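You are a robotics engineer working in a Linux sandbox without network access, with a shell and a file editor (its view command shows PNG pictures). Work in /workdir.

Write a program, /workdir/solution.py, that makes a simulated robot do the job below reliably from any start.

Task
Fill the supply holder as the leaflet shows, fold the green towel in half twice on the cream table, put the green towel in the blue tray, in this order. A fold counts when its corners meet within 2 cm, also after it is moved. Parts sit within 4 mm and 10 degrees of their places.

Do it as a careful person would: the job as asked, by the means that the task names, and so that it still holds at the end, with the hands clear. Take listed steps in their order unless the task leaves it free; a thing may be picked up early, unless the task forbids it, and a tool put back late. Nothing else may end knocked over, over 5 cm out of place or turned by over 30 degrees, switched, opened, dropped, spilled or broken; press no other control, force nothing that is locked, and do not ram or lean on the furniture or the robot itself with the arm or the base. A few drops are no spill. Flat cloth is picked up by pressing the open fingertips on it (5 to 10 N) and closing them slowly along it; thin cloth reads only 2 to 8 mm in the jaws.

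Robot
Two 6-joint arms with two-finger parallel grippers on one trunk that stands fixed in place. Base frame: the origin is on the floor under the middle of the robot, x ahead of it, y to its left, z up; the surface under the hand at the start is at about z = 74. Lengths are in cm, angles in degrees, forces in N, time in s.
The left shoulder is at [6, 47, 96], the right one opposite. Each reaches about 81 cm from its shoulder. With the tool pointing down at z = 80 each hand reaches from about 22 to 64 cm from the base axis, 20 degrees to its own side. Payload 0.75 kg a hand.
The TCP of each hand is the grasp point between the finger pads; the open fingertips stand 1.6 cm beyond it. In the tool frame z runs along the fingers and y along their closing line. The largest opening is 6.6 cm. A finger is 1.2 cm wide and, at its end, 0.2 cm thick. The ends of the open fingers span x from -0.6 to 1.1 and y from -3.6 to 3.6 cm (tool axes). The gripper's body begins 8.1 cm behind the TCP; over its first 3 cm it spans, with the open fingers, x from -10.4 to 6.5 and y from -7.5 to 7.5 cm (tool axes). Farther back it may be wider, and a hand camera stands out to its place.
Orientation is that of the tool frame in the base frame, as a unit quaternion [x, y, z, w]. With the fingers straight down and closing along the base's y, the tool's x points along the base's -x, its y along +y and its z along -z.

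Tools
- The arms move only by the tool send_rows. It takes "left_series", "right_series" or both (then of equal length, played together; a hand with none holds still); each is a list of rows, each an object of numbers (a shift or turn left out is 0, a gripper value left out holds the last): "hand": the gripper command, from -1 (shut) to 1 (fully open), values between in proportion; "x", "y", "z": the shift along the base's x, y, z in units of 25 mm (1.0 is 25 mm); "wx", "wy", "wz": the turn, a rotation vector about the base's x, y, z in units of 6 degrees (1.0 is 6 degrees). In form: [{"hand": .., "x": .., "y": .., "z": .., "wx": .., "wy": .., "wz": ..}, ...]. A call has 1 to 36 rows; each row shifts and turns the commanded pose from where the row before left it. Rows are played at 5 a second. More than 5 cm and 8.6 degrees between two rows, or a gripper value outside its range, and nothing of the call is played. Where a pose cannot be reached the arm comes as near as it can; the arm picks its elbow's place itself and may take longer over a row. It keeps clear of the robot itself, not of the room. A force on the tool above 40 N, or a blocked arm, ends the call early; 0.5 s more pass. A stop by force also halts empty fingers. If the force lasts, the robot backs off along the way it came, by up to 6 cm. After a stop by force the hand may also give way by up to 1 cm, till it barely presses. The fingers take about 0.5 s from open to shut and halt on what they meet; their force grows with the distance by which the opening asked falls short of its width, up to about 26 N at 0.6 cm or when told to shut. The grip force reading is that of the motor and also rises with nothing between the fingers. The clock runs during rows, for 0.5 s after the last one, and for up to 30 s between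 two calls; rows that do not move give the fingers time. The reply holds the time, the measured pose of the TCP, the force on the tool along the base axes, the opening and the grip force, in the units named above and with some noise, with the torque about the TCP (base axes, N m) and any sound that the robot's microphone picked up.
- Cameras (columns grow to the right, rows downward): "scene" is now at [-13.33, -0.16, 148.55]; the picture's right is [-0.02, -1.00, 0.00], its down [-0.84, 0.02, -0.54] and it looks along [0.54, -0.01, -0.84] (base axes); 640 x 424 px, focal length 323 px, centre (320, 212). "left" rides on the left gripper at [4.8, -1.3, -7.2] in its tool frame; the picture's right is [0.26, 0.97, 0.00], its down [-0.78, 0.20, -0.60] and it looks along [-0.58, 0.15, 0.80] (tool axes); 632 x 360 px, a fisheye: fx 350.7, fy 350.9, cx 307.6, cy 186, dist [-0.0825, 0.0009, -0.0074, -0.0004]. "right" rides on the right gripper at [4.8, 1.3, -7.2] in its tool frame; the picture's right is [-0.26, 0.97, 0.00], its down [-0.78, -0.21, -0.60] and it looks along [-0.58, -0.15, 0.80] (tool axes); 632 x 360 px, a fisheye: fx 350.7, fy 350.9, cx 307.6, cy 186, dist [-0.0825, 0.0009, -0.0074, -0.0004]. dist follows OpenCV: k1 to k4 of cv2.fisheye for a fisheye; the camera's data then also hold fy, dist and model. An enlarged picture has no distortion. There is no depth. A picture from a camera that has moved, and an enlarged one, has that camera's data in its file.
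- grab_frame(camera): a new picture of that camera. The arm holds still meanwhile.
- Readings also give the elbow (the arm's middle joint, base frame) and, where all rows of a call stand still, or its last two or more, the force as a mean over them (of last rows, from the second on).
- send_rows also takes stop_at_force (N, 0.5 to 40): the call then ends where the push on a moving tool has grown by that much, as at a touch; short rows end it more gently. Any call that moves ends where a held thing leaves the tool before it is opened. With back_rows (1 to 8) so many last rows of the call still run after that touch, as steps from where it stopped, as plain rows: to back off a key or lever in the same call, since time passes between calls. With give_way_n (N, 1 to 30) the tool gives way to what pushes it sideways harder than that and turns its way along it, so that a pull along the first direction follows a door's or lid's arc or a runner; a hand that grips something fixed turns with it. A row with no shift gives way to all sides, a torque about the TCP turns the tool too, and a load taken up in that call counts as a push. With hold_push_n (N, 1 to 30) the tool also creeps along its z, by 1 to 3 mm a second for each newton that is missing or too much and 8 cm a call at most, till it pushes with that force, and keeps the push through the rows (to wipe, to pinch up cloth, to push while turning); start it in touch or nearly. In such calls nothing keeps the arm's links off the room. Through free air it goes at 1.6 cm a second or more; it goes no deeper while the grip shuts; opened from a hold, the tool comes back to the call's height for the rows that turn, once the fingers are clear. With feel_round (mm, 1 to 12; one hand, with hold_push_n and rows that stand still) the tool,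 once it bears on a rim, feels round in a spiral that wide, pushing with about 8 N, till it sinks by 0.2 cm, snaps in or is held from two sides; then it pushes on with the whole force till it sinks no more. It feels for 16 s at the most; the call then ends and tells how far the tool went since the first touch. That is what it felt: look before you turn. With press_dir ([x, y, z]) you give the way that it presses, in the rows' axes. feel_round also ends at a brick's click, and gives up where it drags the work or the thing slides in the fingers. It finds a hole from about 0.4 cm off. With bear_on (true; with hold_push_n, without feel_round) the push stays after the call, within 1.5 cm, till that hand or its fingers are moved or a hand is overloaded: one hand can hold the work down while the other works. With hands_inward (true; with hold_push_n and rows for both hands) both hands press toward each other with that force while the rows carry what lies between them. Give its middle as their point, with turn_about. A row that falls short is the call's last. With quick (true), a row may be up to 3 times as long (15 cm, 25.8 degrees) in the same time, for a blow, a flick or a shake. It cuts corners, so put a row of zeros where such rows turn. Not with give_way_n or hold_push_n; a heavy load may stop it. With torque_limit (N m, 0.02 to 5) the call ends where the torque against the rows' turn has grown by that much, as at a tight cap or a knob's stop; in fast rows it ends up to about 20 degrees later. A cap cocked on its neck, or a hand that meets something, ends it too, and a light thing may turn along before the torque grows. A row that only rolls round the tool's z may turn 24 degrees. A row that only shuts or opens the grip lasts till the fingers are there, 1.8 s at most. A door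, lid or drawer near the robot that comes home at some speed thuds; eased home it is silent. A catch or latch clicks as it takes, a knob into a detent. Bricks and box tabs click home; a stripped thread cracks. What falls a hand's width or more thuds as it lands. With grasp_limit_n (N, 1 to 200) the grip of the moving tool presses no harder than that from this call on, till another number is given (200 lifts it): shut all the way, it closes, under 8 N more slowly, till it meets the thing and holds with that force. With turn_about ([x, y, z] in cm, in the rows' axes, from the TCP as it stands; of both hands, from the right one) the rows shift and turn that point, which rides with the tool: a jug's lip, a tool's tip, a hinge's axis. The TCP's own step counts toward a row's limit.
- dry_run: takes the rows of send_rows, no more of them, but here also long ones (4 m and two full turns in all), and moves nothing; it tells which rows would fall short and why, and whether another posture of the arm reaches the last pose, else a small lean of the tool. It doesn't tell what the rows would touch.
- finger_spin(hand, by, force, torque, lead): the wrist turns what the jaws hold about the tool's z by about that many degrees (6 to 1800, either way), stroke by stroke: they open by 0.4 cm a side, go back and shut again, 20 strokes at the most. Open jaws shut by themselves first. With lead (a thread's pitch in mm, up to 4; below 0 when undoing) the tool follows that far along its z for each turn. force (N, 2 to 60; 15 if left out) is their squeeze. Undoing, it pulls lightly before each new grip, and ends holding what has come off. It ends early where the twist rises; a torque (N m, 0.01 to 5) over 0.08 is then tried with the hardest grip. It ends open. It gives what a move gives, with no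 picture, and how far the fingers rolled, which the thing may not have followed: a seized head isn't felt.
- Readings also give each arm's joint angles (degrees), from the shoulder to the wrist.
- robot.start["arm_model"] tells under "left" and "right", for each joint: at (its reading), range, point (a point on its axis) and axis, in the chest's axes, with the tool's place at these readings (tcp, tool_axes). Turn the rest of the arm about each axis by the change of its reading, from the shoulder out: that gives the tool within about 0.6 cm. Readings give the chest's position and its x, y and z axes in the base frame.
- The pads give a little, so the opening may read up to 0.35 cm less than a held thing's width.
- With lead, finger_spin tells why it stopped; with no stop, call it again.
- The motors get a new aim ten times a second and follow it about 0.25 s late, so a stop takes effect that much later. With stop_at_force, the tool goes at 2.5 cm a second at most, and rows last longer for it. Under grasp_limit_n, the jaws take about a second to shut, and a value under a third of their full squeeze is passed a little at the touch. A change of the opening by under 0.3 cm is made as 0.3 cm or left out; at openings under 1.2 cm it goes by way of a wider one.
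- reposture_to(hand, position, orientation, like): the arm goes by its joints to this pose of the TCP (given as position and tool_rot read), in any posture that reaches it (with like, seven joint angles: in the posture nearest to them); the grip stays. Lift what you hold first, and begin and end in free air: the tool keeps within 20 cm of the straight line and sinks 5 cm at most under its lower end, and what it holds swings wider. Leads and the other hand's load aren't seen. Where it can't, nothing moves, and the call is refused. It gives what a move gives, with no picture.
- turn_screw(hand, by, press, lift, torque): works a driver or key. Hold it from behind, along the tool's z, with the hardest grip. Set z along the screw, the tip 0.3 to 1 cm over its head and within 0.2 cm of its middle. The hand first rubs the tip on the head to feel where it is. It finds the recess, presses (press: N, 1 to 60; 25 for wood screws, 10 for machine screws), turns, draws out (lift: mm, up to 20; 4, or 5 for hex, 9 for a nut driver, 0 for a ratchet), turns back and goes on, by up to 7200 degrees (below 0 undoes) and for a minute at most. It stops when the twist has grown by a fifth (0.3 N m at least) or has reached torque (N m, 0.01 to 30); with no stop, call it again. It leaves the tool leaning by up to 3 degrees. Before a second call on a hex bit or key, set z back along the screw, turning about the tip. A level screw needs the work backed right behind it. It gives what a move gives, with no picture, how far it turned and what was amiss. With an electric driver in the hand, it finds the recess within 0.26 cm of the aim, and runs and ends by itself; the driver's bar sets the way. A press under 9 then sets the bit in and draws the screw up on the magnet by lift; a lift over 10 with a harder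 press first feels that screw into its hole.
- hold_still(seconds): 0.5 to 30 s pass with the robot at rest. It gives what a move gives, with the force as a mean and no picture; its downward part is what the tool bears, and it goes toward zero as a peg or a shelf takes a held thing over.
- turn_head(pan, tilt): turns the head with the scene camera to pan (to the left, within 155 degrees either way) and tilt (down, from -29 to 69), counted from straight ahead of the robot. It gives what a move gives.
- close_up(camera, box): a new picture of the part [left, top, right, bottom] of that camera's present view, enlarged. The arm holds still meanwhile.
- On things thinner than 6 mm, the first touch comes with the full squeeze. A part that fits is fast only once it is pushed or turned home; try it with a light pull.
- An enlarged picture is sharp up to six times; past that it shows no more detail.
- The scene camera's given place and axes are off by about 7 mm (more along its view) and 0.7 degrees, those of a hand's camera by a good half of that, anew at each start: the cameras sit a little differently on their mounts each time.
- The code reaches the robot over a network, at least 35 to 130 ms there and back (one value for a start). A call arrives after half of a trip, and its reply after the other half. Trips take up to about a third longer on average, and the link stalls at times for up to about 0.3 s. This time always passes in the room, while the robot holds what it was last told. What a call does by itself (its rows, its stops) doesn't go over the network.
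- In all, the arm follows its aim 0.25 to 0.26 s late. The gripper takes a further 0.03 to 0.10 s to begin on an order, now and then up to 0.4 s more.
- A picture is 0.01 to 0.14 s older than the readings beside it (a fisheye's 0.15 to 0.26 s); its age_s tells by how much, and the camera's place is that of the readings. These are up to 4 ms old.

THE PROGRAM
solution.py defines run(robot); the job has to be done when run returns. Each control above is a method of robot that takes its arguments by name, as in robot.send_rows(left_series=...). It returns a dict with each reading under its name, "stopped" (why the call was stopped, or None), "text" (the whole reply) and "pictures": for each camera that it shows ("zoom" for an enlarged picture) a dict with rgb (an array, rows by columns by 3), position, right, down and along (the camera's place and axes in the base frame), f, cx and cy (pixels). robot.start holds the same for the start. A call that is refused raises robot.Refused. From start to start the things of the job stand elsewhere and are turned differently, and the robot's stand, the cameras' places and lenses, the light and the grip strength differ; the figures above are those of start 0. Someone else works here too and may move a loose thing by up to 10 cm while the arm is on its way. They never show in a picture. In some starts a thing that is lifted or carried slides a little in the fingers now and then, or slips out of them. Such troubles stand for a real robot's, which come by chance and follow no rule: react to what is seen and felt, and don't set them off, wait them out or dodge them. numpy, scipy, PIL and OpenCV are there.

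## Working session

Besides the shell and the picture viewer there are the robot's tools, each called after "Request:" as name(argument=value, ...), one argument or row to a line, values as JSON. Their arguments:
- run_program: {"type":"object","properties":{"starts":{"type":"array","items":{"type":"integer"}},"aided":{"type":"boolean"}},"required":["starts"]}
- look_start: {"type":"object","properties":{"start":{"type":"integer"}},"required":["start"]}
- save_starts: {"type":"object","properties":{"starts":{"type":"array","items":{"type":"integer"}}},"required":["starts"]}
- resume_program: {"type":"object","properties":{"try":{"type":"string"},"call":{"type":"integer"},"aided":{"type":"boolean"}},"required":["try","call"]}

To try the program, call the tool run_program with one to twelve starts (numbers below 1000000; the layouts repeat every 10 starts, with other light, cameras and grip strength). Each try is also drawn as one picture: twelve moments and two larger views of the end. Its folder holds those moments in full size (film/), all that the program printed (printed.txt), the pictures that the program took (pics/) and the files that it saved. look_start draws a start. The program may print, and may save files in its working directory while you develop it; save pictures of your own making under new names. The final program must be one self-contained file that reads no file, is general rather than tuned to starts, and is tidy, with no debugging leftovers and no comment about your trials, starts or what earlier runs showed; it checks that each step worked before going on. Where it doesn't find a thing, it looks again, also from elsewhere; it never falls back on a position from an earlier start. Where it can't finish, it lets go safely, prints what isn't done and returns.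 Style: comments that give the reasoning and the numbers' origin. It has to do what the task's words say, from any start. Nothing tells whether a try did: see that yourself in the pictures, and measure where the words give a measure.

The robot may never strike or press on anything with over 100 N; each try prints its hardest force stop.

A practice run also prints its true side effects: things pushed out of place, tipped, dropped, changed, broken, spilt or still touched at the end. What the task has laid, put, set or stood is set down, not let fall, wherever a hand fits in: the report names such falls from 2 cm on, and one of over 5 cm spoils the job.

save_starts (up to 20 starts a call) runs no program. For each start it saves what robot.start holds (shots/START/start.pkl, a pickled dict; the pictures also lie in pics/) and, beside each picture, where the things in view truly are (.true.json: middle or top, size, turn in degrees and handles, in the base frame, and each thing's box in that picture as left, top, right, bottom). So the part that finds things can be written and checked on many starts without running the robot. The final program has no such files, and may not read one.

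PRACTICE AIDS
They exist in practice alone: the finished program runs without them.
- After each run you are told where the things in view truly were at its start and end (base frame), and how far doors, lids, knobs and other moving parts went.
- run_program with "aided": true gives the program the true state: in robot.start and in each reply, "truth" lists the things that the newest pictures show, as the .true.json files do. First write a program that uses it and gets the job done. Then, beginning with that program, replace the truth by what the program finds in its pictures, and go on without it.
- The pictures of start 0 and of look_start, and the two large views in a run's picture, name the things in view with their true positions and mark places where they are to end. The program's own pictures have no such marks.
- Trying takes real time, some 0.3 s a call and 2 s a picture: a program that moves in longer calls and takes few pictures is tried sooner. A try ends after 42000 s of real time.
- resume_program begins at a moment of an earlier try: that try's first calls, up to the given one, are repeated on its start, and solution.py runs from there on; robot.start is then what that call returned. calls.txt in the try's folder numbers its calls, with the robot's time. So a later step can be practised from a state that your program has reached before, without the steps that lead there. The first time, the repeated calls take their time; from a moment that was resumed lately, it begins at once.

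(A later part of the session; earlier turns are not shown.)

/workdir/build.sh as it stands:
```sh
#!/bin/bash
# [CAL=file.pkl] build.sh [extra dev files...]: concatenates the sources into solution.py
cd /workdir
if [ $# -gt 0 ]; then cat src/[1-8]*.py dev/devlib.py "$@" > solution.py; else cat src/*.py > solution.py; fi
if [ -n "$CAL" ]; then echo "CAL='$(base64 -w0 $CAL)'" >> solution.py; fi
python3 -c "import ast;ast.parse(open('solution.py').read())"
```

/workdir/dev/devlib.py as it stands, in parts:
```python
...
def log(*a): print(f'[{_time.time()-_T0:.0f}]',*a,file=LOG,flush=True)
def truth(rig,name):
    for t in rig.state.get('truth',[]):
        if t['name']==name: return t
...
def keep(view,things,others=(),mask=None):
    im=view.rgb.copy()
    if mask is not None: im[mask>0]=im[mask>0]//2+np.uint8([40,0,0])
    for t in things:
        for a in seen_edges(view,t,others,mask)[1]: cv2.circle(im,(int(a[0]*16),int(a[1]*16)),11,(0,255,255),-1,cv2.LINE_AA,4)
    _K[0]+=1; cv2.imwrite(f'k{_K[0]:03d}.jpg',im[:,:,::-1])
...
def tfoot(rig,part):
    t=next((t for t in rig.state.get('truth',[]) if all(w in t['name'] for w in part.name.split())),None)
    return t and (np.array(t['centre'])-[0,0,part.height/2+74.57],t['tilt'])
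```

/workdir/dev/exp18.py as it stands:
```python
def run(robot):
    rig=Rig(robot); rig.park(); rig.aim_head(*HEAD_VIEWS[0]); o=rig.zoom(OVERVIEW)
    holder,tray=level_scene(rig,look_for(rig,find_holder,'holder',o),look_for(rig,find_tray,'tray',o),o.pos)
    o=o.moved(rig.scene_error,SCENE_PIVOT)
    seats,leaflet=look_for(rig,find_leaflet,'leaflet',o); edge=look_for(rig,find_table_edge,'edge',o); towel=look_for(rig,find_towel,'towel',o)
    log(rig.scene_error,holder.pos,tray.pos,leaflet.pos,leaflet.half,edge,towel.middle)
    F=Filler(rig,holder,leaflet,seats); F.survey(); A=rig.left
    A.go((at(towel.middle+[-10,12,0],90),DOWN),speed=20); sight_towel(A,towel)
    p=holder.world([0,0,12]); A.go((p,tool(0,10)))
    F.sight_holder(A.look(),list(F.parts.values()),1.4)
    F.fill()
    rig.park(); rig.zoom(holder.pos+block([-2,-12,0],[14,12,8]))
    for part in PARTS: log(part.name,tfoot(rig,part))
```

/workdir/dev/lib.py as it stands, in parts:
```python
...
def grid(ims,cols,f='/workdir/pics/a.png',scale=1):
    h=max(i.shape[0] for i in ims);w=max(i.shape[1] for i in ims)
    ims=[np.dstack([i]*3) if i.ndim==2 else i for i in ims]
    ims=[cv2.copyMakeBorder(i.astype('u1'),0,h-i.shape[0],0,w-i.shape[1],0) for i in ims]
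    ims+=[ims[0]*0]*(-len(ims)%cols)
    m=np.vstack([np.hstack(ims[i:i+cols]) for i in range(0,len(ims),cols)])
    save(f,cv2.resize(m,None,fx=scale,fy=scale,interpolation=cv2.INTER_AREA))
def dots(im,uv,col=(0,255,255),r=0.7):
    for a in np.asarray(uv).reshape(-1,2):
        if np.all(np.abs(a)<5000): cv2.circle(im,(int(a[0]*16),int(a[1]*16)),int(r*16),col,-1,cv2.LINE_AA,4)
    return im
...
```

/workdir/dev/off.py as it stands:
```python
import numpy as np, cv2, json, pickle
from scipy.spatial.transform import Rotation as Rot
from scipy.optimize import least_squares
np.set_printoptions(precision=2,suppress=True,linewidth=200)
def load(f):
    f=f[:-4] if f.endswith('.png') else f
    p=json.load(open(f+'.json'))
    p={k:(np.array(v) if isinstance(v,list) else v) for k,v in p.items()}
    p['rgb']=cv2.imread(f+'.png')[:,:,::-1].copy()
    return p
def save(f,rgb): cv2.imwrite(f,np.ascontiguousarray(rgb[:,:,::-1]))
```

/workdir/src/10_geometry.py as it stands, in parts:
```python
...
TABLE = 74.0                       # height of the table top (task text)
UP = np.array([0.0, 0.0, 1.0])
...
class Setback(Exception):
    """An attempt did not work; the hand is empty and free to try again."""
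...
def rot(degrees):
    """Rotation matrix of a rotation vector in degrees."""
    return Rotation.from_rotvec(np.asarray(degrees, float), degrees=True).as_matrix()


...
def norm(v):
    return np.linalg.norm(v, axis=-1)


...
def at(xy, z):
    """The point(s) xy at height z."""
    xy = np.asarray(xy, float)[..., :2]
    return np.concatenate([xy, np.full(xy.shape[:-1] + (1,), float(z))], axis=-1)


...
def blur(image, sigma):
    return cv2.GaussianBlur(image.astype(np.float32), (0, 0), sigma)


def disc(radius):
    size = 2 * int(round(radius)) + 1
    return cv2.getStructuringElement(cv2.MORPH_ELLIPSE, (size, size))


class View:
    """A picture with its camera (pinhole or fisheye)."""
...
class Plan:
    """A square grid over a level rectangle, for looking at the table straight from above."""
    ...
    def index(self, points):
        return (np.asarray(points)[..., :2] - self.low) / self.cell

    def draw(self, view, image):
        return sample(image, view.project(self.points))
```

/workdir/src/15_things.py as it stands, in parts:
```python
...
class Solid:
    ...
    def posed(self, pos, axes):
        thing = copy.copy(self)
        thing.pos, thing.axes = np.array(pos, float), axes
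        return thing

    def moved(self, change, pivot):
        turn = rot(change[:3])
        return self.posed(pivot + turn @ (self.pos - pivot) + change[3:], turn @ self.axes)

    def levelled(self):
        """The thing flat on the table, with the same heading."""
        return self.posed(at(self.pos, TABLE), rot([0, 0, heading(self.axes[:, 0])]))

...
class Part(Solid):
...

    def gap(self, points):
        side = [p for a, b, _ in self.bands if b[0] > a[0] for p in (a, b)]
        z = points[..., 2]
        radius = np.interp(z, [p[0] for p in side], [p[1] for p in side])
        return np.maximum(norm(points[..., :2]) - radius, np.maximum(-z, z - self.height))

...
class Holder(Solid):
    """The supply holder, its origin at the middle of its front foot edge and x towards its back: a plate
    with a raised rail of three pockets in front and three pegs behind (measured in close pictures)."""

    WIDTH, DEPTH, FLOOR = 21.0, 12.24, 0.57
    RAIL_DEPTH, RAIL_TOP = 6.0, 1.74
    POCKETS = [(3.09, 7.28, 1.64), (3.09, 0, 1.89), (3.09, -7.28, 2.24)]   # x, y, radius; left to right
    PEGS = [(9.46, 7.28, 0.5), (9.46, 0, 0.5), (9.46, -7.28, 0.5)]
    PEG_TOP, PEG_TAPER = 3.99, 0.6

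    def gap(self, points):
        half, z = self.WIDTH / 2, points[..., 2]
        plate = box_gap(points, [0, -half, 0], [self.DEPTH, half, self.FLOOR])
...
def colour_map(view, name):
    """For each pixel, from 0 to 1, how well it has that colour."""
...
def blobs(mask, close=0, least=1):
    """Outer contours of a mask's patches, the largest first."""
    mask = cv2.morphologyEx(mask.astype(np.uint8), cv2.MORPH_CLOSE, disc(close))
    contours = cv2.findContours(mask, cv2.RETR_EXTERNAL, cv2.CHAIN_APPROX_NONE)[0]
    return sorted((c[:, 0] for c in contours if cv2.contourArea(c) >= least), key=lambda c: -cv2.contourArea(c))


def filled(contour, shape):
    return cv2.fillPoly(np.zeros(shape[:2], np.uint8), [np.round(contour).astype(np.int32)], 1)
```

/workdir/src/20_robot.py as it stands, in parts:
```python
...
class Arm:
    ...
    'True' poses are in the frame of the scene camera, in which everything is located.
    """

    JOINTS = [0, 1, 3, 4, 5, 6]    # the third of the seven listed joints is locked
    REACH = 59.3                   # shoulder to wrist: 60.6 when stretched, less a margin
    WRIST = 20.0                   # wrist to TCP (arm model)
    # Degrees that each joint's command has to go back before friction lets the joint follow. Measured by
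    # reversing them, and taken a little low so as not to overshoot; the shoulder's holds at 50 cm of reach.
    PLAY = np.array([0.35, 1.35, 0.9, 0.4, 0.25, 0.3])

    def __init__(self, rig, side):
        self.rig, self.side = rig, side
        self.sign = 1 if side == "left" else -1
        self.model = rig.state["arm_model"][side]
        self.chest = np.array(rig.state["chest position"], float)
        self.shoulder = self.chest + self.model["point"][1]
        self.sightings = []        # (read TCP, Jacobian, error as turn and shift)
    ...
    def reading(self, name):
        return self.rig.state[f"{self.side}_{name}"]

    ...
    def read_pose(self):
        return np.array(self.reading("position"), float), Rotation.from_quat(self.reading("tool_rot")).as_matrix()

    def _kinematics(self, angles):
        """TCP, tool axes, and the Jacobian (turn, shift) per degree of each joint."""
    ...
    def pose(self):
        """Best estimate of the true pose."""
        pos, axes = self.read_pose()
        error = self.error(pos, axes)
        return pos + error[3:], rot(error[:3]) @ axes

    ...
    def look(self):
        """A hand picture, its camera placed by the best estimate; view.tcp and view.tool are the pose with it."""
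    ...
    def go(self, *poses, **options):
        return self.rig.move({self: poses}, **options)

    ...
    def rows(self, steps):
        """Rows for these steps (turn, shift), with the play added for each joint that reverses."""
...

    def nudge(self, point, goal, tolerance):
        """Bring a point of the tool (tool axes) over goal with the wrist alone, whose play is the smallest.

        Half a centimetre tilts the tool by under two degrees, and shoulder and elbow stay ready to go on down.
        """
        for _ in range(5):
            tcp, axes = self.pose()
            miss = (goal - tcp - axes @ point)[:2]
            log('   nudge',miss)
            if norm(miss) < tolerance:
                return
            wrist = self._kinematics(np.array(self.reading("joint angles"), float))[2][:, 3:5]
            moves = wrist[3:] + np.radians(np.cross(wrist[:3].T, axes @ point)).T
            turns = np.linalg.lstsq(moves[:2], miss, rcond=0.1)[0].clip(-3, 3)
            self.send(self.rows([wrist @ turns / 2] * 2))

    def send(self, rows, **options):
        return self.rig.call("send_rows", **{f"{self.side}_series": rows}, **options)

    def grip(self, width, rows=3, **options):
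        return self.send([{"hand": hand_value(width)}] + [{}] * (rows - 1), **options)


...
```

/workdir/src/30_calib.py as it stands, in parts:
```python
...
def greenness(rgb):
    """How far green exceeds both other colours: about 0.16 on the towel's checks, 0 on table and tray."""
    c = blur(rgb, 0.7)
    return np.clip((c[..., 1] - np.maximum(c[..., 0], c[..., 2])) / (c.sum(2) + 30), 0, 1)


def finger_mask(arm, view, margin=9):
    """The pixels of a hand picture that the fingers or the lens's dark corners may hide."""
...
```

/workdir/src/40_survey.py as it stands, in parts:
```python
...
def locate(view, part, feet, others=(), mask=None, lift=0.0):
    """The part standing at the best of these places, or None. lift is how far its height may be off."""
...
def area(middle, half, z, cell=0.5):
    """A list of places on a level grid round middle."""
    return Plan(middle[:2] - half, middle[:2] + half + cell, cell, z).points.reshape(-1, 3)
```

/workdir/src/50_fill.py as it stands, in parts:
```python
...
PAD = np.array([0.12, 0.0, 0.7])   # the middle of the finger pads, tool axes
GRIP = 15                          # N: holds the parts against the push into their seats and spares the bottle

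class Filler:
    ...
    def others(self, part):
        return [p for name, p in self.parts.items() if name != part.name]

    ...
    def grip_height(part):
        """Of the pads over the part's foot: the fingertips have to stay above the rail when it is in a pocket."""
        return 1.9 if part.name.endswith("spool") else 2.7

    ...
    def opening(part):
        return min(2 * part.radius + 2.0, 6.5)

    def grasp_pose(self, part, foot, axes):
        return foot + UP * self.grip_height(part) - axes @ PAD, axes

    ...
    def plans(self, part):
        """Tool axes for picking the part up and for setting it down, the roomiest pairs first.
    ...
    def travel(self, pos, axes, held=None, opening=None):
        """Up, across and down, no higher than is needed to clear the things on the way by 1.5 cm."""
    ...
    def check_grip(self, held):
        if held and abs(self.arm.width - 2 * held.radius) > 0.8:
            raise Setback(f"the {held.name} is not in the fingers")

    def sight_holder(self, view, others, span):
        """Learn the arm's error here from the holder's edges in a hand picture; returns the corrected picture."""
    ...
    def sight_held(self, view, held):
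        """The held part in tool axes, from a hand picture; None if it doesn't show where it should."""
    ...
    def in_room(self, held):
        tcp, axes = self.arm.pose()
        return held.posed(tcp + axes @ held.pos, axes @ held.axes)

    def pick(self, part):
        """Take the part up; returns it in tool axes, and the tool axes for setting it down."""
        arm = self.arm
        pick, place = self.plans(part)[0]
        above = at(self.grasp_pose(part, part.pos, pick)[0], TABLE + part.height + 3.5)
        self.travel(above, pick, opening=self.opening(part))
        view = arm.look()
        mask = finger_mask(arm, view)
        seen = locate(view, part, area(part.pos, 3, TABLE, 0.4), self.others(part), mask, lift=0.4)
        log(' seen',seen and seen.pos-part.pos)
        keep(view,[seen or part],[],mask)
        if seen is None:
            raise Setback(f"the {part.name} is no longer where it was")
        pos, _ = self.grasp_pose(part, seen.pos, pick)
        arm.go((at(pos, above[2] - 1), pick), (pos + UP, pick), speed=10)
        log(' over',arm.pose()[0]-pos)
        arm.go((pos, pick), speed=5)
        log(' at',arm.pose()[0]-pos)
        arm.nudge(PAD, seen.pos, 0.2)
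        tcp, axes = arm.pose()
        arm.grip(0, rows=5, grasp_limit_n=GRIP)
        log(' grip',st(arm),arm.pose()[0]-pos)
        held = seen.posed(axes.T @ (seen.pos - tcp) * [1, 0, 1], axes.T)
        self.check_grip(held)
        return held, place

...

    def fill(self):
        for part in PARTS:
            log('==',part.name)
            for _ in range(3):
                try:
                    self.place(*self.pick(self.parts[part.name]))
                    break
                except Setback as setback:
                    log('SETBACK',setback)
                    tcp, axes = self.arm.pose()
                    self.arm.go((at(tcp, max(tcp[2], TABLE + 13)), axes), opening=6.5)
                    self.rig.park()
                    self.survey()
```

```bash
cd /workdir; python3 - <<'E'
s=open('src/15_things.py').read()
a=s.index('    WIDTH, DEPTH, FLOOR = 21.0'); b=s.index('    def gap(self, points):\n        half, z')
s=s[:a]+'''    WIDTH, DEPTH, FLOOR = 20.93, 12.0, 0.8
    RAIL_DEPTH, RAIL_TOP = 5.8, 1.95
    POCKETS = [(2.92, 7.25, 1.62), (2.92, 0, 1.88), (2.92, -7.25, 2.23)]   # x, y, radius; left to right
    PEGS = [(9.25, 7.25, 0.5), (9.25, 0, 0.5), (9.25, -7.25, 0.5)]
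    PEG_TOP, PEG_TAPER = 4.21, 0.6

'''+s[b:]
open('src/15_things.py','w').write(s)
s=open('src/20_robot.py').read()
s=s.replace("[0.35, 1.35, 0.9, 0.4, 0.25, 0.3]","[0.35, 1.3, 0.9, 0.2, 0.1, 0.0]")
a=s.index('    def nudge(self'); b=s.index('    def send(self')
s=s[:a]+'''    def nudge(self, point, shift, down=0.0):
        """Shift a point of the tool (tool axes) sideways by a few millimetres while the tool sinks by down.

        The shift is left to the wrist, whose play is the smallest: half a centimetre tilts the tool by under
        two degrees, and shoulder and elbow need not reverse. A small roll to and fro keeps the wrist from sticking.
        """
        axes = self.pose()[1]
        wrist = self._kinematics(np.array(self.reading("joint angles"), float))[2][:, 3:5]
        moves = wrist[3:] + np.radians(np.cross(wrist[:3].T, axes @ point)).T
        step = wrist @ np.linalg.lstsq(moves[:2], shift[:2], rcond=0.1)[0].clip(-3, 3) - np.r_[0, 0, 0, UP * down]
        roll = np.r_[2 * self.read_pose()[1][:, 2], 0, 0, 0]
        return self.send(self.rows([step / 2 + roll, step / 2 - roll]))["stopped"]

'''+s[b:]
open('src/20_robot.py','w').write(s)
s=open('src/50_fill.py').read()
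s=s.replace("GRIP = 15 ","GRIP = 20 ")
a=s.index('    def pick(self'); b=s.index('    def fill(self')
s=s[:a]+'''    def hover(self, part):
        """Get the open hand over the part, following it if it has been moved. Returns it as seen from there
        and the tool axes for picking it up and for setting it down."""
        for _ in range(3):
            pick, place = self.plans(part)[0]
            above = at(self.grasp_pose(part, part.pos, pick)[0], TABLE + part.height + 3.5)
            self.travel(above, pick, opening=self.opening(part))
            view = self.arm.look()
            mask = finger_mask(self.arm, view)
            seen = locate(view, part, area(part.pos, 11, TABLE), self.others(part) + [self.holder], mask, lift=0.4)
            log(' seen',seen and seen.pos-part.pos)
            keep(view,[seen or part],[],mask)
            if seen is None:
                break
            if norm(seen.pos - part.pos) < 1.5:
                return seen, pick, place
            part = self.parts[part.name] = seen.levelled()
        raise Setback(f"the {part.name} is no longer where it was")

    def pick(self, part):
        """Take the part up; returns it in tool axes, and the tool axes for setting it down."""
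        arm = self.arm
        seen, pick, place = self.hover(part)
        pos, _ = self.grasp_pose(part, seen.pos, pick)
        arm.go((at(pos, arm.pose()[0][2] - 1), pick), (pos + UP, pick), speed=10)
        arm.go((pos, pick), speed=5)
        miss = pos - arm.pose()[0]
        log(' at',miss)
        if norm(miss[:2]) > 0.2:
            arm.nudge(PAD, miss)
        tcp, axes = arm.pose()
        arm.grip(0, rows=5, grasp_limit_n=GRIP)
        log(' grip',arm.width,arm.pose()[0]-pos)
        held = seen.posed(axes.T @ (seen.pos - tcp) * [1, 0, 1], axes.T)
        self.check_grip(held)
        return held, place

    def sight(self, held):
        view = self.arm.look()
        held = self.sight_held(view, held)
        self.sight_holder(view, self.others(held) + [self.in_room(held)], 0.6)
        log(' foot',self.in_room(held).pos-self.seat(held),'true',tfoot(self.rig,held))
        return held

    def lower(self, held, rim):
        """Steer the part down into its seat in small steps, till it bears on something.

        The seats leave 0.17 cm of room a side. The arm is soft, so the push is gentle as long as the command
        is no more than 0.6 cm ahead of the part; on the rim, it then drops in as soon as it is steered right.
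        """
        seat, ahead, stalls = self.seat(held), 0.0, 0
        for _ in range(22):
            miss = self.in_room(held).pos - seat
            over, off = miss[2] - rim, norm(miss[:2])
            if over > 0.7:
                down = over - 0.4
            elif over > -0.3:
                down = 0.3 if off < 0.12 + 0.3 * max(over, 0) or over < 0.1 else 0.0
            else:
                down = np.clip(miss[2] + 0.2, 0.3, 0.6)
            down = min(down, max(0.6 - ahead, 0) if over < 0.15 else 9)
            stalls += ahead > 0.45
            log('   step',miss,round(down,2),round(ahead,2),self.arm.reading('force'))
            if miss[2] < 0.1 or stalls > (0 if miss[2] < 0.4 else 4):
                return
            self.arm.nudge(held.pos, -miss * (0.8 if off > 0.06 else 0), down)
            self.check_grip(held)
            sunk = miss[2] - (self.in_room(held).pos - seat)[2]
            ahead = max(ahead + down - sunk, 0) if over - sunk < 0.15 else 0.0

    def place(self, held, axes):
        arm, seat = self.arm, self.seat(held)
        rim = (Holder.PEG_TOP if held.name.endswith("spool") else Holder.RAIL_TOP) - Holder.FLOOR
        self.travel(seat + UP * (rim + 1.7) - axes @ held.pos, axes, held)
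        held = self.sight(held)
        for _ in range(5):
            part = self.in_room(held)
            if norm((part.pos - seat)[:2]) > 0.8 or part.axes[2, 2] < 0.997 or part.pos[2] < seat[2] + rim + 0.3:
                tcp, now = arm.pose()
                axes = rot(np.degrees(np.cross(part.axes[:, 2], UP))) @ now
                pos = seat + UP * (rim + 1.0) - axes @ held.pos
                arm.go((at(tcp, pos[2] + 0.8), now), (pos + 0.8 * UP, axes), (pos, axes), speed=6)
                held = self.sight(held)
            self.lower(held, rim)
            held = self.sight(held)
            if self.in_room(held).pos[2] < seat[2] + 0.4:
                break
            log(' RETRY')
        arm.grip(2 * held.radius + 0.9, rows=3)
        tcp, now = arm.pose()
        arm.go((tcp + UP * (held.height - self.grip_height(held) + 2.5), now), speed=10)
        self.parts[held.name] = held.posed(seat, np.eye(3))
        self.seated.add(held.name)

'''+s[b:]
open('src/50_fill.py','w').write(s)
E
sed -i 's/part.height\/2+74.57/part.height\/2+74.8/' dev/devlib.py; ./build.sh dev/exp18.py
```

```text
(no output)
```

Request:
run_program(
  starts=[102,104,107,115],
  aided=true,
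)

```text
start 102: the program ran to its end; ended at 187 s after 154 calls; force stops 0; side effects: none; picture: runs/032_start102/film.png
truly, at the start (base frame, cm): green wire spool middle [55.9, 51.4, 75.5], turned 69.0 degrees; red wire spool middle [49.5, 28.3, 75.5], turned -66.0 degrees; black wire spool middle [38.4, 42.5, 75.5], turned -151.0 degrees; glue bottle middle [38.4, 33.8, 77.9], turned 65.0 degrees; blue fuse jar middle [33.7, 53.8, 76.1], turned 80.0 degrees; yellow grease pot middle [43.2, 53.1, 75.6], turned -28.0 degrees; green towel middle [51.9, 0.5, 74.1], its own corners [[34.6, 18.9, 74.1], [40.8, -20.8, 74.1], [68.3, -17.5, 74.1], [62.1, 22.1, 74.1]], 100% lying open; cream table top [65.0, 1.5, 74.0], turned -90.0 degrees; towel tray top [50.0, -33.0, 74.4], turned -90.0 degrees; blue tray middle [50.0, -33.0, 75.7], turned -90.0 degrees
truly, at the end (base frame, cm): green wire spool middle [63.3, 28.7, 76.3], turned 70.0 degrees; red wire spool middle [63.3, 43.2, 76.3], turned -72.0 degrees; black wire spool middle [63.1, 36.0, 76.3], turned -149.0 degrees; glue bottle middle [57.0, 43.1, 78.7], turned 66.0 degrees; blue fuse jar middle [57.0, 35.9, 76.9], turned 80.0 degrees; yellow grease pot middle [56.9, 28.8, 76.4], turned -28.0 degrees; green towel middle [51.9, 0.5, 74.1], its own corners [[34.6, 18.9, 74.1], [40.8, -20.8, 74.1], [68.3, -17.5, 74.1], [62.1, 22.1, 74.1]], 100% lying open; cream table top [65.0, 1.5, 74.0], turned -90.0 degrees; towel tray top [50.0, -33.0, 74.4], turned -90.0 degrees

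start 104: the program ran to its end; ended at 188 s after 144 calls; force stops 0; side effects: none; picture: runs/032_start104/film.png
truly, at the start (base frame, cm): green wire spool middle [44.1, 29.9, 75.5], turned 84.0 degrees; red wire spool middle [34.8, 27.6, 75.5], turned 148.0 degrees; black wire spool middle [34.0, 43.8, 75.5], turned 72.0 degrees; glue bottle middle [42.9, 53.7, 77.9], turned -149.0 degrees; blue fuse jar middle [55.1, 51.4, 76.1], turned 86.0 degrees; yellow grease pot middle [30.4, 36.1, 75.6], turned 148.0 degrees; green towel middle [47.6, -1.1, 74.1], its own corners [[31.8, 18.6, 74.1], [34.8, -21.4, 74.1], [62.5, -20.4, 74.1], [59.5, 19.6, 74.1]], 100% lying open; cream table top [60.0, 1.5, 74.0], turned -90.0 degrees; towel tray top [45.0, -33.0, 74.4], turned -90.0 degrees; blue tray middle [45.0, -33.0, 75.7], turned -90.0 degrees
truly, at the end (base frame, cm): green wire spool middle [58.3, 28.8, 76.3], turned 84.0 degrees; red wire spool middle [58.2, 43.2, 76.3], turned 147.0 degrees; black wire spool middle [58.3, 36.0, 76.3], turned 73.0 degrees; glue bottle middle [51.9, 43.2, 78.7], turned -148.0 degrees; blue fuse jar middle [52.0, 35.9, 76.9], turned 87.0 degrees; yellow grease pot middle [52.0, 28.8, 76.4], turned 146.0 degrees; green towel middle [47.6, -1.1, 74.1], its own corners [[31.8, 18.6, 74.1], [34.8, -21.4, 74.1], [62.5, -20.4, 74.1], [59.5, 19.6, 74.1]], 100% lying open; cream table top [60.0, 1.5, 74.0], turned -90.0 degrees; towel tray top [45.0, -33.0, 74.4], turned -90.0 degrees; blue tray middle [45.0, -33.0, 75.7], turned -90.0 degrees

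start 107: the program ran to its end; ended at 190 s after 148 calls; force stops 0; side effects: none; picture: runs/032_start107/film.png
truly, at the start (base frame, cm): green wire spool middle [46.6, 47.4, 75.5], turned 171.0 degrees; red wire spool middle [42.5, 29.0, 75.5], turned -100.0 degrees; black wire spool middle [51.5, 30.7, 75.5], turned -166.0 degrees; glue bottle middle [49.1, 37.0, 77.9], turned -175.0 degrees; blue fuse jar middle [42.7, 37.4, 76.1], turned 32.0 degrees; yellow grease pot middle [62.8, 51.9, 75.6], turned 32.0 degrees; green towel middle [52.9, -1.1, 74.1], its own corners [[37.3, 18.7, 74.1], [40.0, -21.3, 74.1], [67.6, -20.5, 74.1], [65.0, 19.5, 74.1]], 100% lying open; cream table top [70.0, 1.5, 74.0], turned -90.0 degrees; towel tray top [55.0, -33.0, 74.4], turned -90.0 degrees; blue tray middle [55.0, -33.0, 75.7], turned -90.0 degrees
truly, at the end (base frame, cm): green wire spool middle [68.3, 28.8, 76.3], turned 170.0 degrees; red wire spool middle [68.3, 43.2, 76.3], turned -101.0 degrees; black wire spool middle [68.3, 36.0, 76.3], turned 154.0 degrees; glue bottle middle [62.0, 43.2, 78.7], turned -172.0 degrees; blue fuse jar middle [62.1, 36.0, 76.9], turned 31.0 degrees; yellow grease pot middle [61.8, 28.8, 76.4], turned 32.0 degrees; green towel middle [52.9, -1.1, 74.1], its own corners [[37.3, 18.7, 74.1], [40.0, -21.3, 74.1], [67.6, -20.5, 74.1], [65.0, 19.5, 74.1]], 100% lying open; cream table top [70.0, 1.5, 74.0], turned -90.0 degrees; towel tray top [55.0, -33.0, 74.4], turned -90.0 degrees

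start 115: the program ran to its end; ended at 183 s after 151 calls; force stops 0; side effects: none; picture: runs/032_start115/film.png
truly, at the start (base frame, cm): green wire spool middle [48.8, 53.8, 75.5], turned -96.0 degrees; red wire spool middle [43.6, 30.4, 75.5], turned 112.0 degrees; black wire spool middle [36.6, 29.2, 75.5], turned -179.0 degrees; glue bottle middle [39.0, 47.2, 77.9], turned -130.0 degrees; blue fuse jar middle [27.7, 30.0, 76.1], turned -71.0 degrees; yellow grease pot middle [38.2, 39.0, 75.6], turned 31.0 degrees; green towel middle [50.7, 0.0, 74.1], its own corners [[35.8, 20.4, 74.1], [37.0, -19.7, 74.1], [64.7, -19.9, 74.1], [63.5, 20.2, 74.1]], 100% lying open; cream table top [60.0, 1.5, 74.0], turned -90.0 degrees; towel tray top [45.0, -33.0, 74.4], turned -90.0 degrees; blue tray middle [45.0, -33.0, 75.7], turned -90.0 degrees; leaflet middle [80.8, 35.4, 87.3], turned -95.0 degrees
truly, at the end (base frame, cm): green wire spool middle [58.2, 28.8, 76.3], turned -97.0 degrees; red wire spool middle [58.3, 43.2, 76.3], turned 43.0 degrees; black wire spool middle [58.3, 36.0, 76.3], turned 179.0 degrees; glue bottle middle [52.0, 43.2, 78.7], turned -131.0 degrees; blue fuse jar middle [51.8, 36.0, 76.9], turned -72.0 degrees; yellow grease pot middle [52.0, 28.8, 76.4], turned 33.0 degrees; green towel middle [50.7, 0.0, 74.1], its own corners [[35.8, 20.4, 74.1], [37.0, -19.7, 74.1], [64.7, -19.9, 74.1], [63.5, 20.2, 74.1]], 100% lying open; cream table top [60.0, 1.5, 74.0], turned -90.0 degrees; towel tray top [45.0, -33.0, 74.4], turned -90.0 degrees; blue tray middle [45.0, -33.0, 75.7], turned -90.0 degrees
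```

```bash
cd /workdir; cat > dev/fs.sh <<'E'
#!/bin/bash
# fill summary of run number $1
for r in /workdir/runs/$1_*; do echo $r; tail -3 $r/printed.txt 2>/dev/null | cut -c1-200; python3 - $r/log.txt <<'P'
import sys,re
out='';n=0
for l in open(sys.argv[1]):
    l=re.sub(r'^\[\d+\] ','',l.rstrip()); l=re.sub(r' +',' ',l)
    if l.startswith('=='): out+='\n'+l[3:8]; n=0
    elif l.startswith(' step'): n+=1
    elif l.startswith(' foot') and n: out+=f' n={n} '+l[6:l.index('true')]+'t'+l[l.rindex(',')+1:-1]; n=0
    elif l.startswith(' RETRY') or l.startswith('SETB'): out+=' '+l
    elif re.match(r'\w+ \w+ \(array',l): out+=' |'+l[l.index('])')-5:].replace('])','')
print(out.strip())
P
done
E
chmod +x dev/fs.sh; dev/fs.sh 032
```

```text
/workdir/runs/032_start102
red s n=14 [0.06 0.02 0.13] t 1
black n=13 [-0.12 0.03 0.21] t 1
green n=11 [ 0.02 -0.03 0.09] t 0
glue  n=8 [ 0.11 -0.03 0.11] t 1
greas n=6 [-0.05 0.04 -0.07] t 1
fuse  n=8 [ 0.07 0.03 -0.05] t 1 |, 0. , 0) |, 0. , 0) |, 0. , 0) |, 0. , 0) |-0.05, 0) |, 0. , 0)
/workdir/runs/032_start104
red s n=11 [-0.02 0.04 0.08] t 1
black n=10 [0.02 0.01 0.08] t 1
green n=12 [ 0.05 -0.02 0.04] t 0
glue  n=5 [-0.01 0.06 0.1 ] t 0
greas n=7 [ 0.05 -0.07 0.02] t 1
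fuse  n=7 [ 0.02 0.01 -0.02] t 0 |, 0. , 0) |, 0. , 0) |, 0. , 0) |, 0. , 0) |-0.05, 0) |, 0. , 0)
/workdir/runs/032_start107
red s n=12 [ 0.07 -0.03 0.09] t 0
black n=14 [0.04 0.04 0.07] t 0
green n=11 [ 0.06 -0.02 0.07] t 0
glue  n=6 [0.01 0.08 0.05] t 0
greas n=7 [-0.03 0.02 -0.06] t 2
fuse  n=6 [ 0.06 0.05 -0.13] t 0 |, 0. , 0) |, 0. , 0) |, 0. , 0) |, 0. , 0) |-0.05, 0) |, 0. , 0)
/workdir/runs/032_start115
red s n=13 [ 0.02 -0.02 0.11] t 1
black n=12 [ 0.07 -0.01 0.05] t 0
green n=11 [-0. 0.08 0.09] t 1
glue  n=7 [0.1 0.05 0.08] t 0
greas n=7 [ 0.12 0.01 -0.04] t 0
fuse  n=6 [-0.14 0. 0.01] t 0 |, 0. , 0) |, 0. , 0) |, 0. , 0) |, 0. , 0) |-0.05, 0) |, 0. , 0)
```

```bash
cd /workdir; cat > /tmp/t.py <<'E'
exec(open('/workdir/dev/lib.py').read())
ims=[]
for r in sorted(glob.glob('runs/023_*'))[:12]:
    v=View(load(r+'/pics/007_zoom')); T=pickle.load(open(r+'/truth.pkl','rb'))
    t=[t for t in (T if isinstance(T,list) else T['truth']) if t['name']=='green towel'][0]; C=np.array(t['own_corners'])
    pl=Plan(C.mean(0)-[19,25,0],C.mean(0)+[19,25,0],.1,74.1)
    im=pl.draw(v,v.rgb); g=pl.draw(v,greenness(v.rgb))
    ims.append(np.rot90(im.transpose(1,0,2),2))
    if len(ims)==2: ims.append(np.rot90((g*1200).clip(0,255).T,2))
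grid(ims[:6],3,scale=1)
E
python3 /tmp/t.py
```

```text
(no output)
```

View /workdir/pics/a.png

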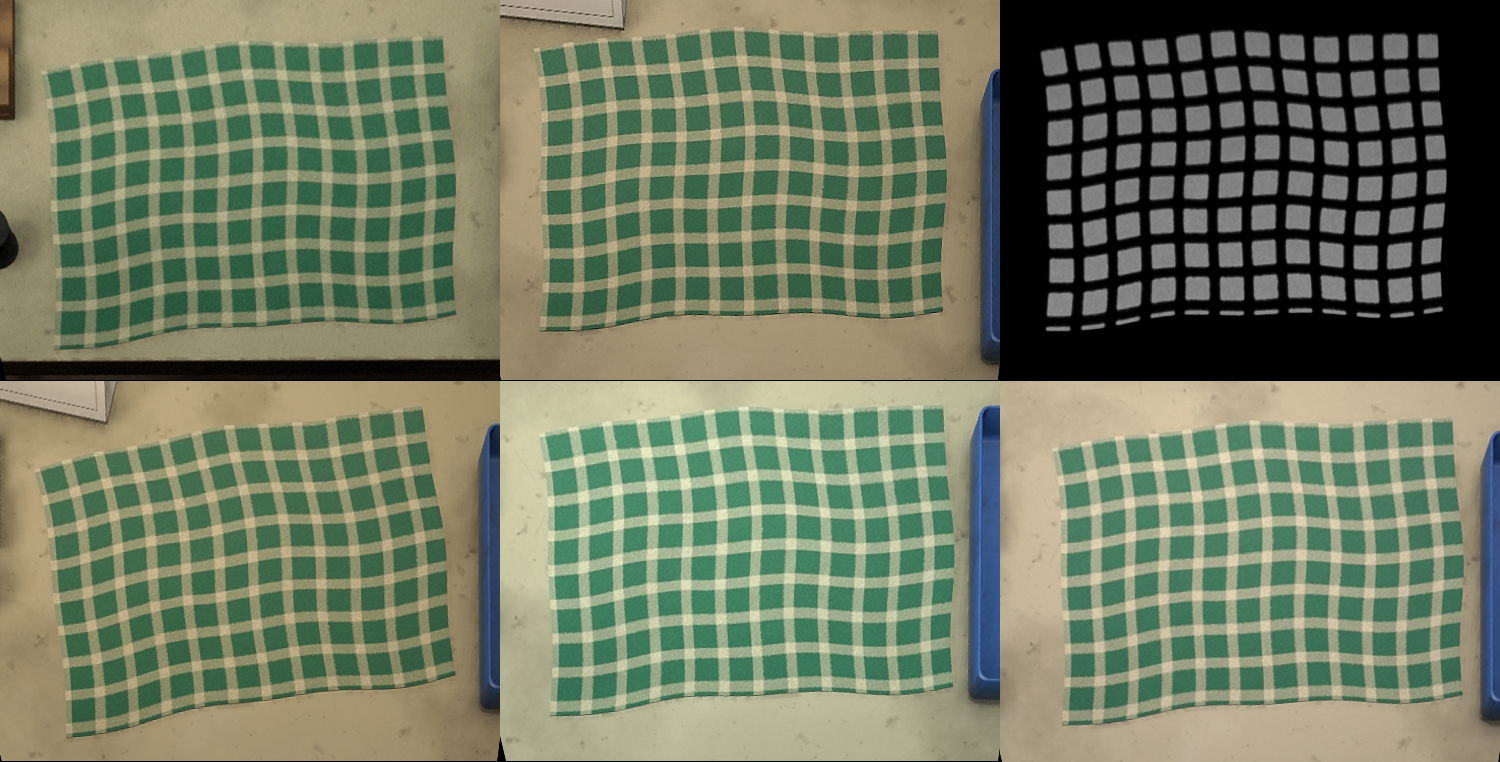

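```bash
cd /workdir; cat > /tmp/t.py <<'E'
exec(open('/workdir/dev/lib.py').read())
def outline(view,plan):
    top=blur(plan.draw(view,view.rgb),0.8); green=plan.draw(view,greenness(view.rgb))
    core=filled(blobs(green>0.05,close=10)[0],green.shape)
    tint=np.log((top[...,1]+2)/(top[...,0]+2))
    bare=((plan.draw(view,colour_map(view,'cream'))>0.5)&(cv2.dilate(core,disc(9))==0)).astype(np.float32)
    tint-=blur(tint*bare,20)/(blur(bare,20)+1e-6)
    m=((tint>0.045)&(cv2.dilate(core,disc(8))>0))|(core>0)
    m=cv2.morphologyEx(m.astype('u1'),cv2.MORPH_OPEN,disc(1))
    return top,tint,blobs(m,close=10)[0]
ims=[]
for r in sorted(glob.glob('runs/023_*'))[:12]:
    v=View(load(r+'/pics/007_zoom')); T=pickle.load(open(r+'/truth.pkl','rb'))
    t=[t for t in (T if isinstance(T,list) else T['truth']) if t['name']=='green towel'][0]; C=np.array(t['own_corners'])
    pl=Plan(C.mean(0)-[19,25,0],C.mean(0)+[19,25,0],.1,74.1)
    top,tint,c=outline(v,pl); P=pl.place(c)
    K=np.array([P[np.argmax(P[:,:2]@d)] for d in ([-1,1],[-1,-1],[1,-1],[1,1])])
    print(norm(K-np.roll(K,1,0))-norm(C-np.roll(C,1,0)))
    im=dots(top.astype('u1'),c[::3],(255,0,0),.5)
    ims+=[np.rot90(im.transpose(1,0,2),2),np.rot90((tint*1200+100).clip(0,255).T,2)]
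grid(ims[4:10],2,scale=1.2)
E
python3 /tmp/t.py
```

```text
[-0.29  0.01  0.11  0.05]
[ 0.1   0.08  0.41 -0.1 ]
[-0.99 -1.09 -0.69 -1.04]
[0.   0.07 0.5  0.11]
[-0.6  -0.31  0.1  -0.26]
[-0.8  -0.68 -0.4  -0.96]
[-0.7  -0.1  -0.42 -0.41]
[-0.21  0.31  0.6   0.27]
[-0.54 -0.02 -0.21 -0.16]
[0.   0.21 1.   0.26]
[-0.2  -0.08  0.2  -0.04]
[0.3  0.66 0.6  0.37]
```

View /workdir/pics/a.png

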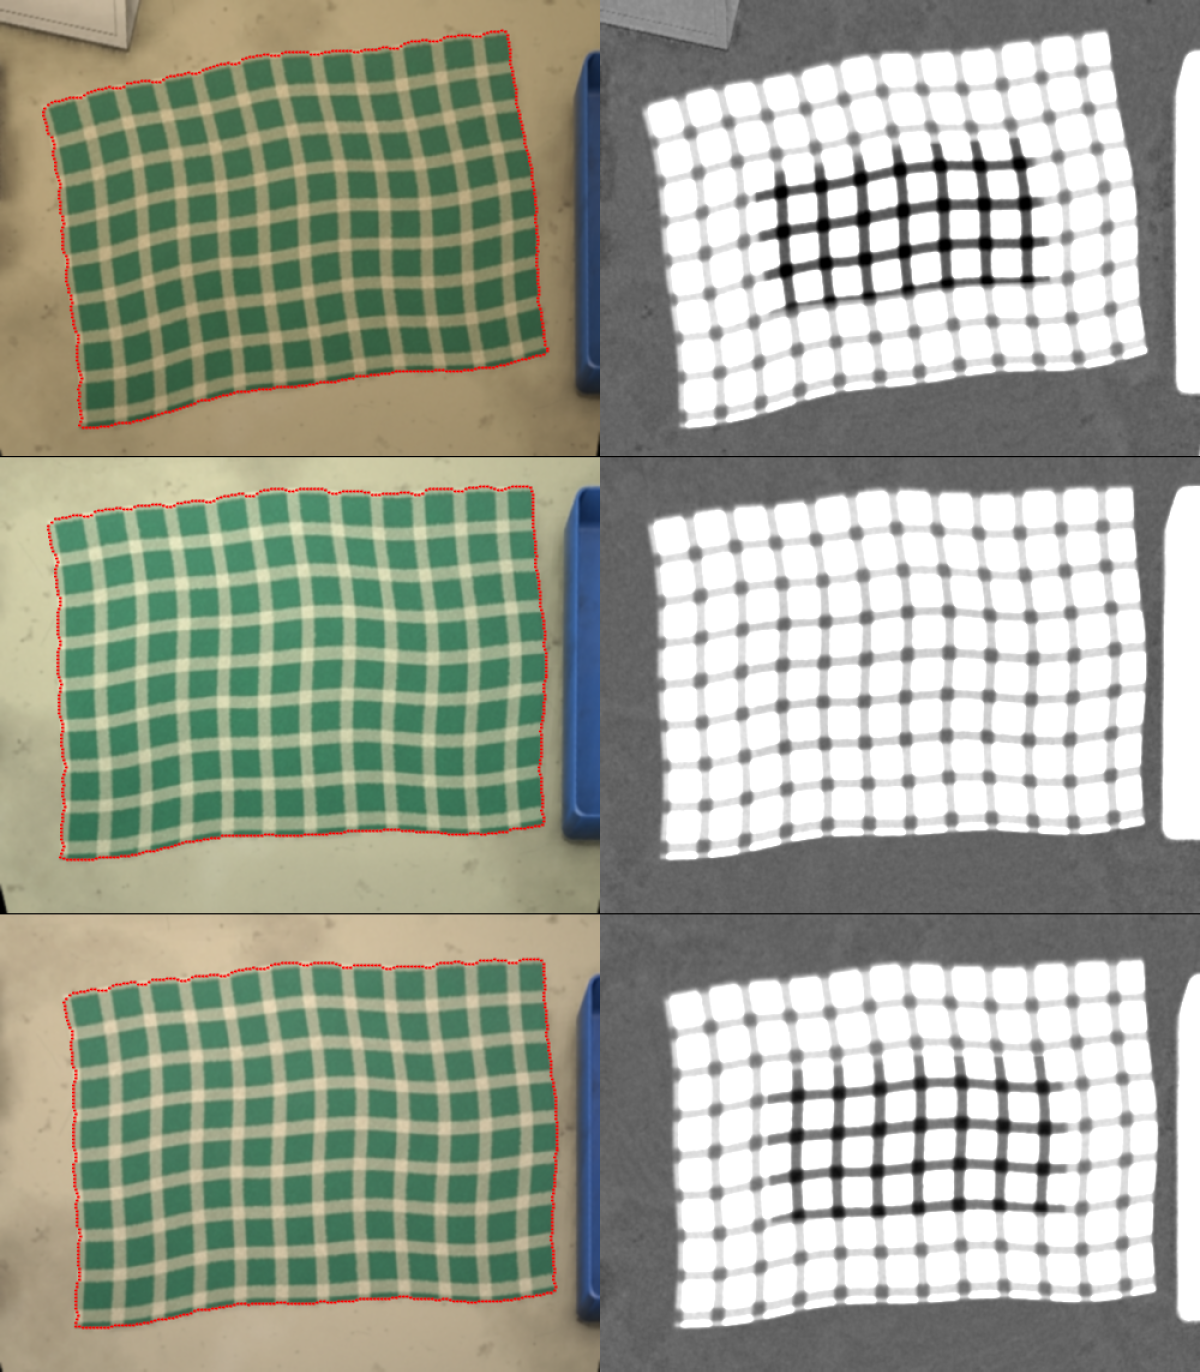

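```bash
cd /workdir; for r in 009 018 021; do echo == $r; cut -c1-330 runs/${r}_*/log.txt; done
```

```text
== 009
[5] {'iy': 3.0, 'w': 6.0, 'n': 12, 'slack': 0.3, 'xe': 46, 'wo': 2.5}
[103] shut [(array([ 0.17, -0.33,  0.03]), 0.22), (array([0.11, 0.32, 0.19]), 0.21)] None
[106] pinched [[37.7, 20.6, 74.1], [40.3, -19.4, 74.1], [63.3, -19.0, 74.1], [60.9, 21.0, 74.1]] open 0.89 top 75.9
[128] up [[48.3, 21.3, 74.2], [47.5, -18.2, 74.1], [49.9, -19.6, 74.1], [51.0, 20.4, 74.4]] open 0.19 top 87.7
[128] [0.22, 0.21]
[151] laid [[44.5, 21.4, 74.1], [44.8, -18.7, 74.1], [45.1, -19.9, 74.2], [44.9, 20.2, 74.3]] open 0.51 top 78.9
[151] [0.22, 0.21]
[168] end [[44.5, 21.4, 74.1], [44.8, -18.7, 74.1], [45.1, -19.9, 74.2], [45.1, 20.2, 74.3]] open 0.54 top 75.7
[168] L [ 0.6 -1.2  0.2] R [ 0.3 -1.2  0.1] open 0.54 top 75.7
== 018
[0] {'sw': {'w': 5.5, 'gap': 0.8, 'tilt': 2, 'n': 10}, 'wo': 2.5, 'drag': [(18, 6, 10), (22, 12, 20), (22, 18, 15)], 'over': [(19, 17, 0), (12, 11, 0), (6.5, 2.5, 0)], 'push': [(2, 2.0, 10), (-4, 2.0, 25)]}
[18] down [-0.11 -0.09  0.04] left t=83.2 p=[37.8  17.92 75.74] w=[-2.19  0.01  0.12] F=[-3.0, 1.9, 17.0] width=5.57 gf=1.1 [0.56, 0.28, 0.11]
[45] shut [ 0.14 -2.17  0.1 ] left t=86.0 p=[38.04 15.85 75.8 ] w=[-2.53 -0.16  0.49] F=[-3.1, 6.4, 9.1] width=0.4 gf=8.1
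[45] [[42.6, 21.2, 74.1], [44.8, -17.6, 74.1], [45.0, -18.8, 74.2], [44.5, 20.2, 76.1]] max 40.1 top 77.5
[70] None
[71] dragged [[39.4, 27.9, 89.7], [44.8, -3.8, 74.1], [45.2, -4.9, 74.2], [41.0, 28.0, 90.2]] max 36.8 top 93.6
[71] 0.34 [37.15 21.84 90.56]
[98] None
[100] laid [[43.8, 5.7, 76.5], [44.8, -3.7, 74.1], [45.1, -4.9, 74.2], [45.7, 4.1, 79.3]] max 10.9 top 80.4
[100] 0.34 [38.66  2.23 76.94]
[111] open [[44.3, 4.8, 74.8], [44.7, -3.7, 74.1], [45.1, -4.9, 74.2], [45.9, 2.0, 78.2]] max 9.8 top 80.1
[129] pushed [[45.0, -4.4, 74.7], [44.8, -3.7, 74.1], [45.1, -4.9, 74.2], [45.6, -4.4, 74.4]] max 1.2 top 78.5
[129] [38.23 -8.12 75.61]
[139] end [[45.0, -4.4, 74.7], [44.8, -3.7, 74.1], [45.1, -4.9, 74.2], [45.6, -4.4, 74.4]] max 1.2 top 78.5
== 021
[0] {'ix': 6, 'fl': 180, 'sw': {'w': 6.5, 'gap': 0.8, 'tilt': 4, 'n': 10}, 'path': [[(39, -1, 7, 0, 15), (40, 0, 21, 0, 15), (46, -16, 23, -45, 10), (55, -35, 22, -90, 15), (54, -35, 17, -90, 20)], [(49, -35, 12, -90, 30), (44, -35, 8, -90, 40), (40, -35, 5.5, -90, 48)]]}
[26] down [-0.   -0.03  0.43] right t=108.0 p=[38.92 -3.29 76.13] w=[   0.35    6.38 -179.58] F=[-2.0, -4.4, 11.8] width=6.54 gf=1.5 [-0.47, 0.02, -0.05]
[51] shut [0.58 2.77 0.54] right t=110.8 p=[39.5  -0.49 76.23] w=[   0.77    6.23 -179.72] F=[-4.6, -9.0, 9.2] width=0.53 gf=8.4
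[51] [[44.5, 2.7, 79.6], [43.1, -0.9, 75.3], [43.8, -0.7, 76.4], [44.7, 0.8, 80.1]] max 5.8 top 80.1
[103] None
[105] seg [[53.6, -39.0, 94.9], [52.4, -36.6, 90.6], [51.8, -37.0, 91.2], [52.3, -38.7, 94.5]] max 5.1 top 94.9
[105] 0.48 [ 53.41 -33.49  89.5 ]
[122] None
[124] seg [[36.7, -39.9, 83.9], [39.0, -37.1, 80.9], [38.1, -37.6, 81.1], [36.6, -39.3, 83.9]] max 4.7 top 84.1
[124] 0.46 [ 40.52 -33.89  80.91]
[133] open [[36.0, -39.0, 80.6], [36.8, -36.3, 77.9], [35.7, -36.9, 78.8], [36.0, -38.7, 80.4]] max 3.9 top 80.8
[142] end [[33.0, -38.1, 74.9], [34.3, -37.7, 74.5], [33.0, -37.8, 74.5], [33.2, -38.4, 74.8]] max 1.4 top 78.9
```

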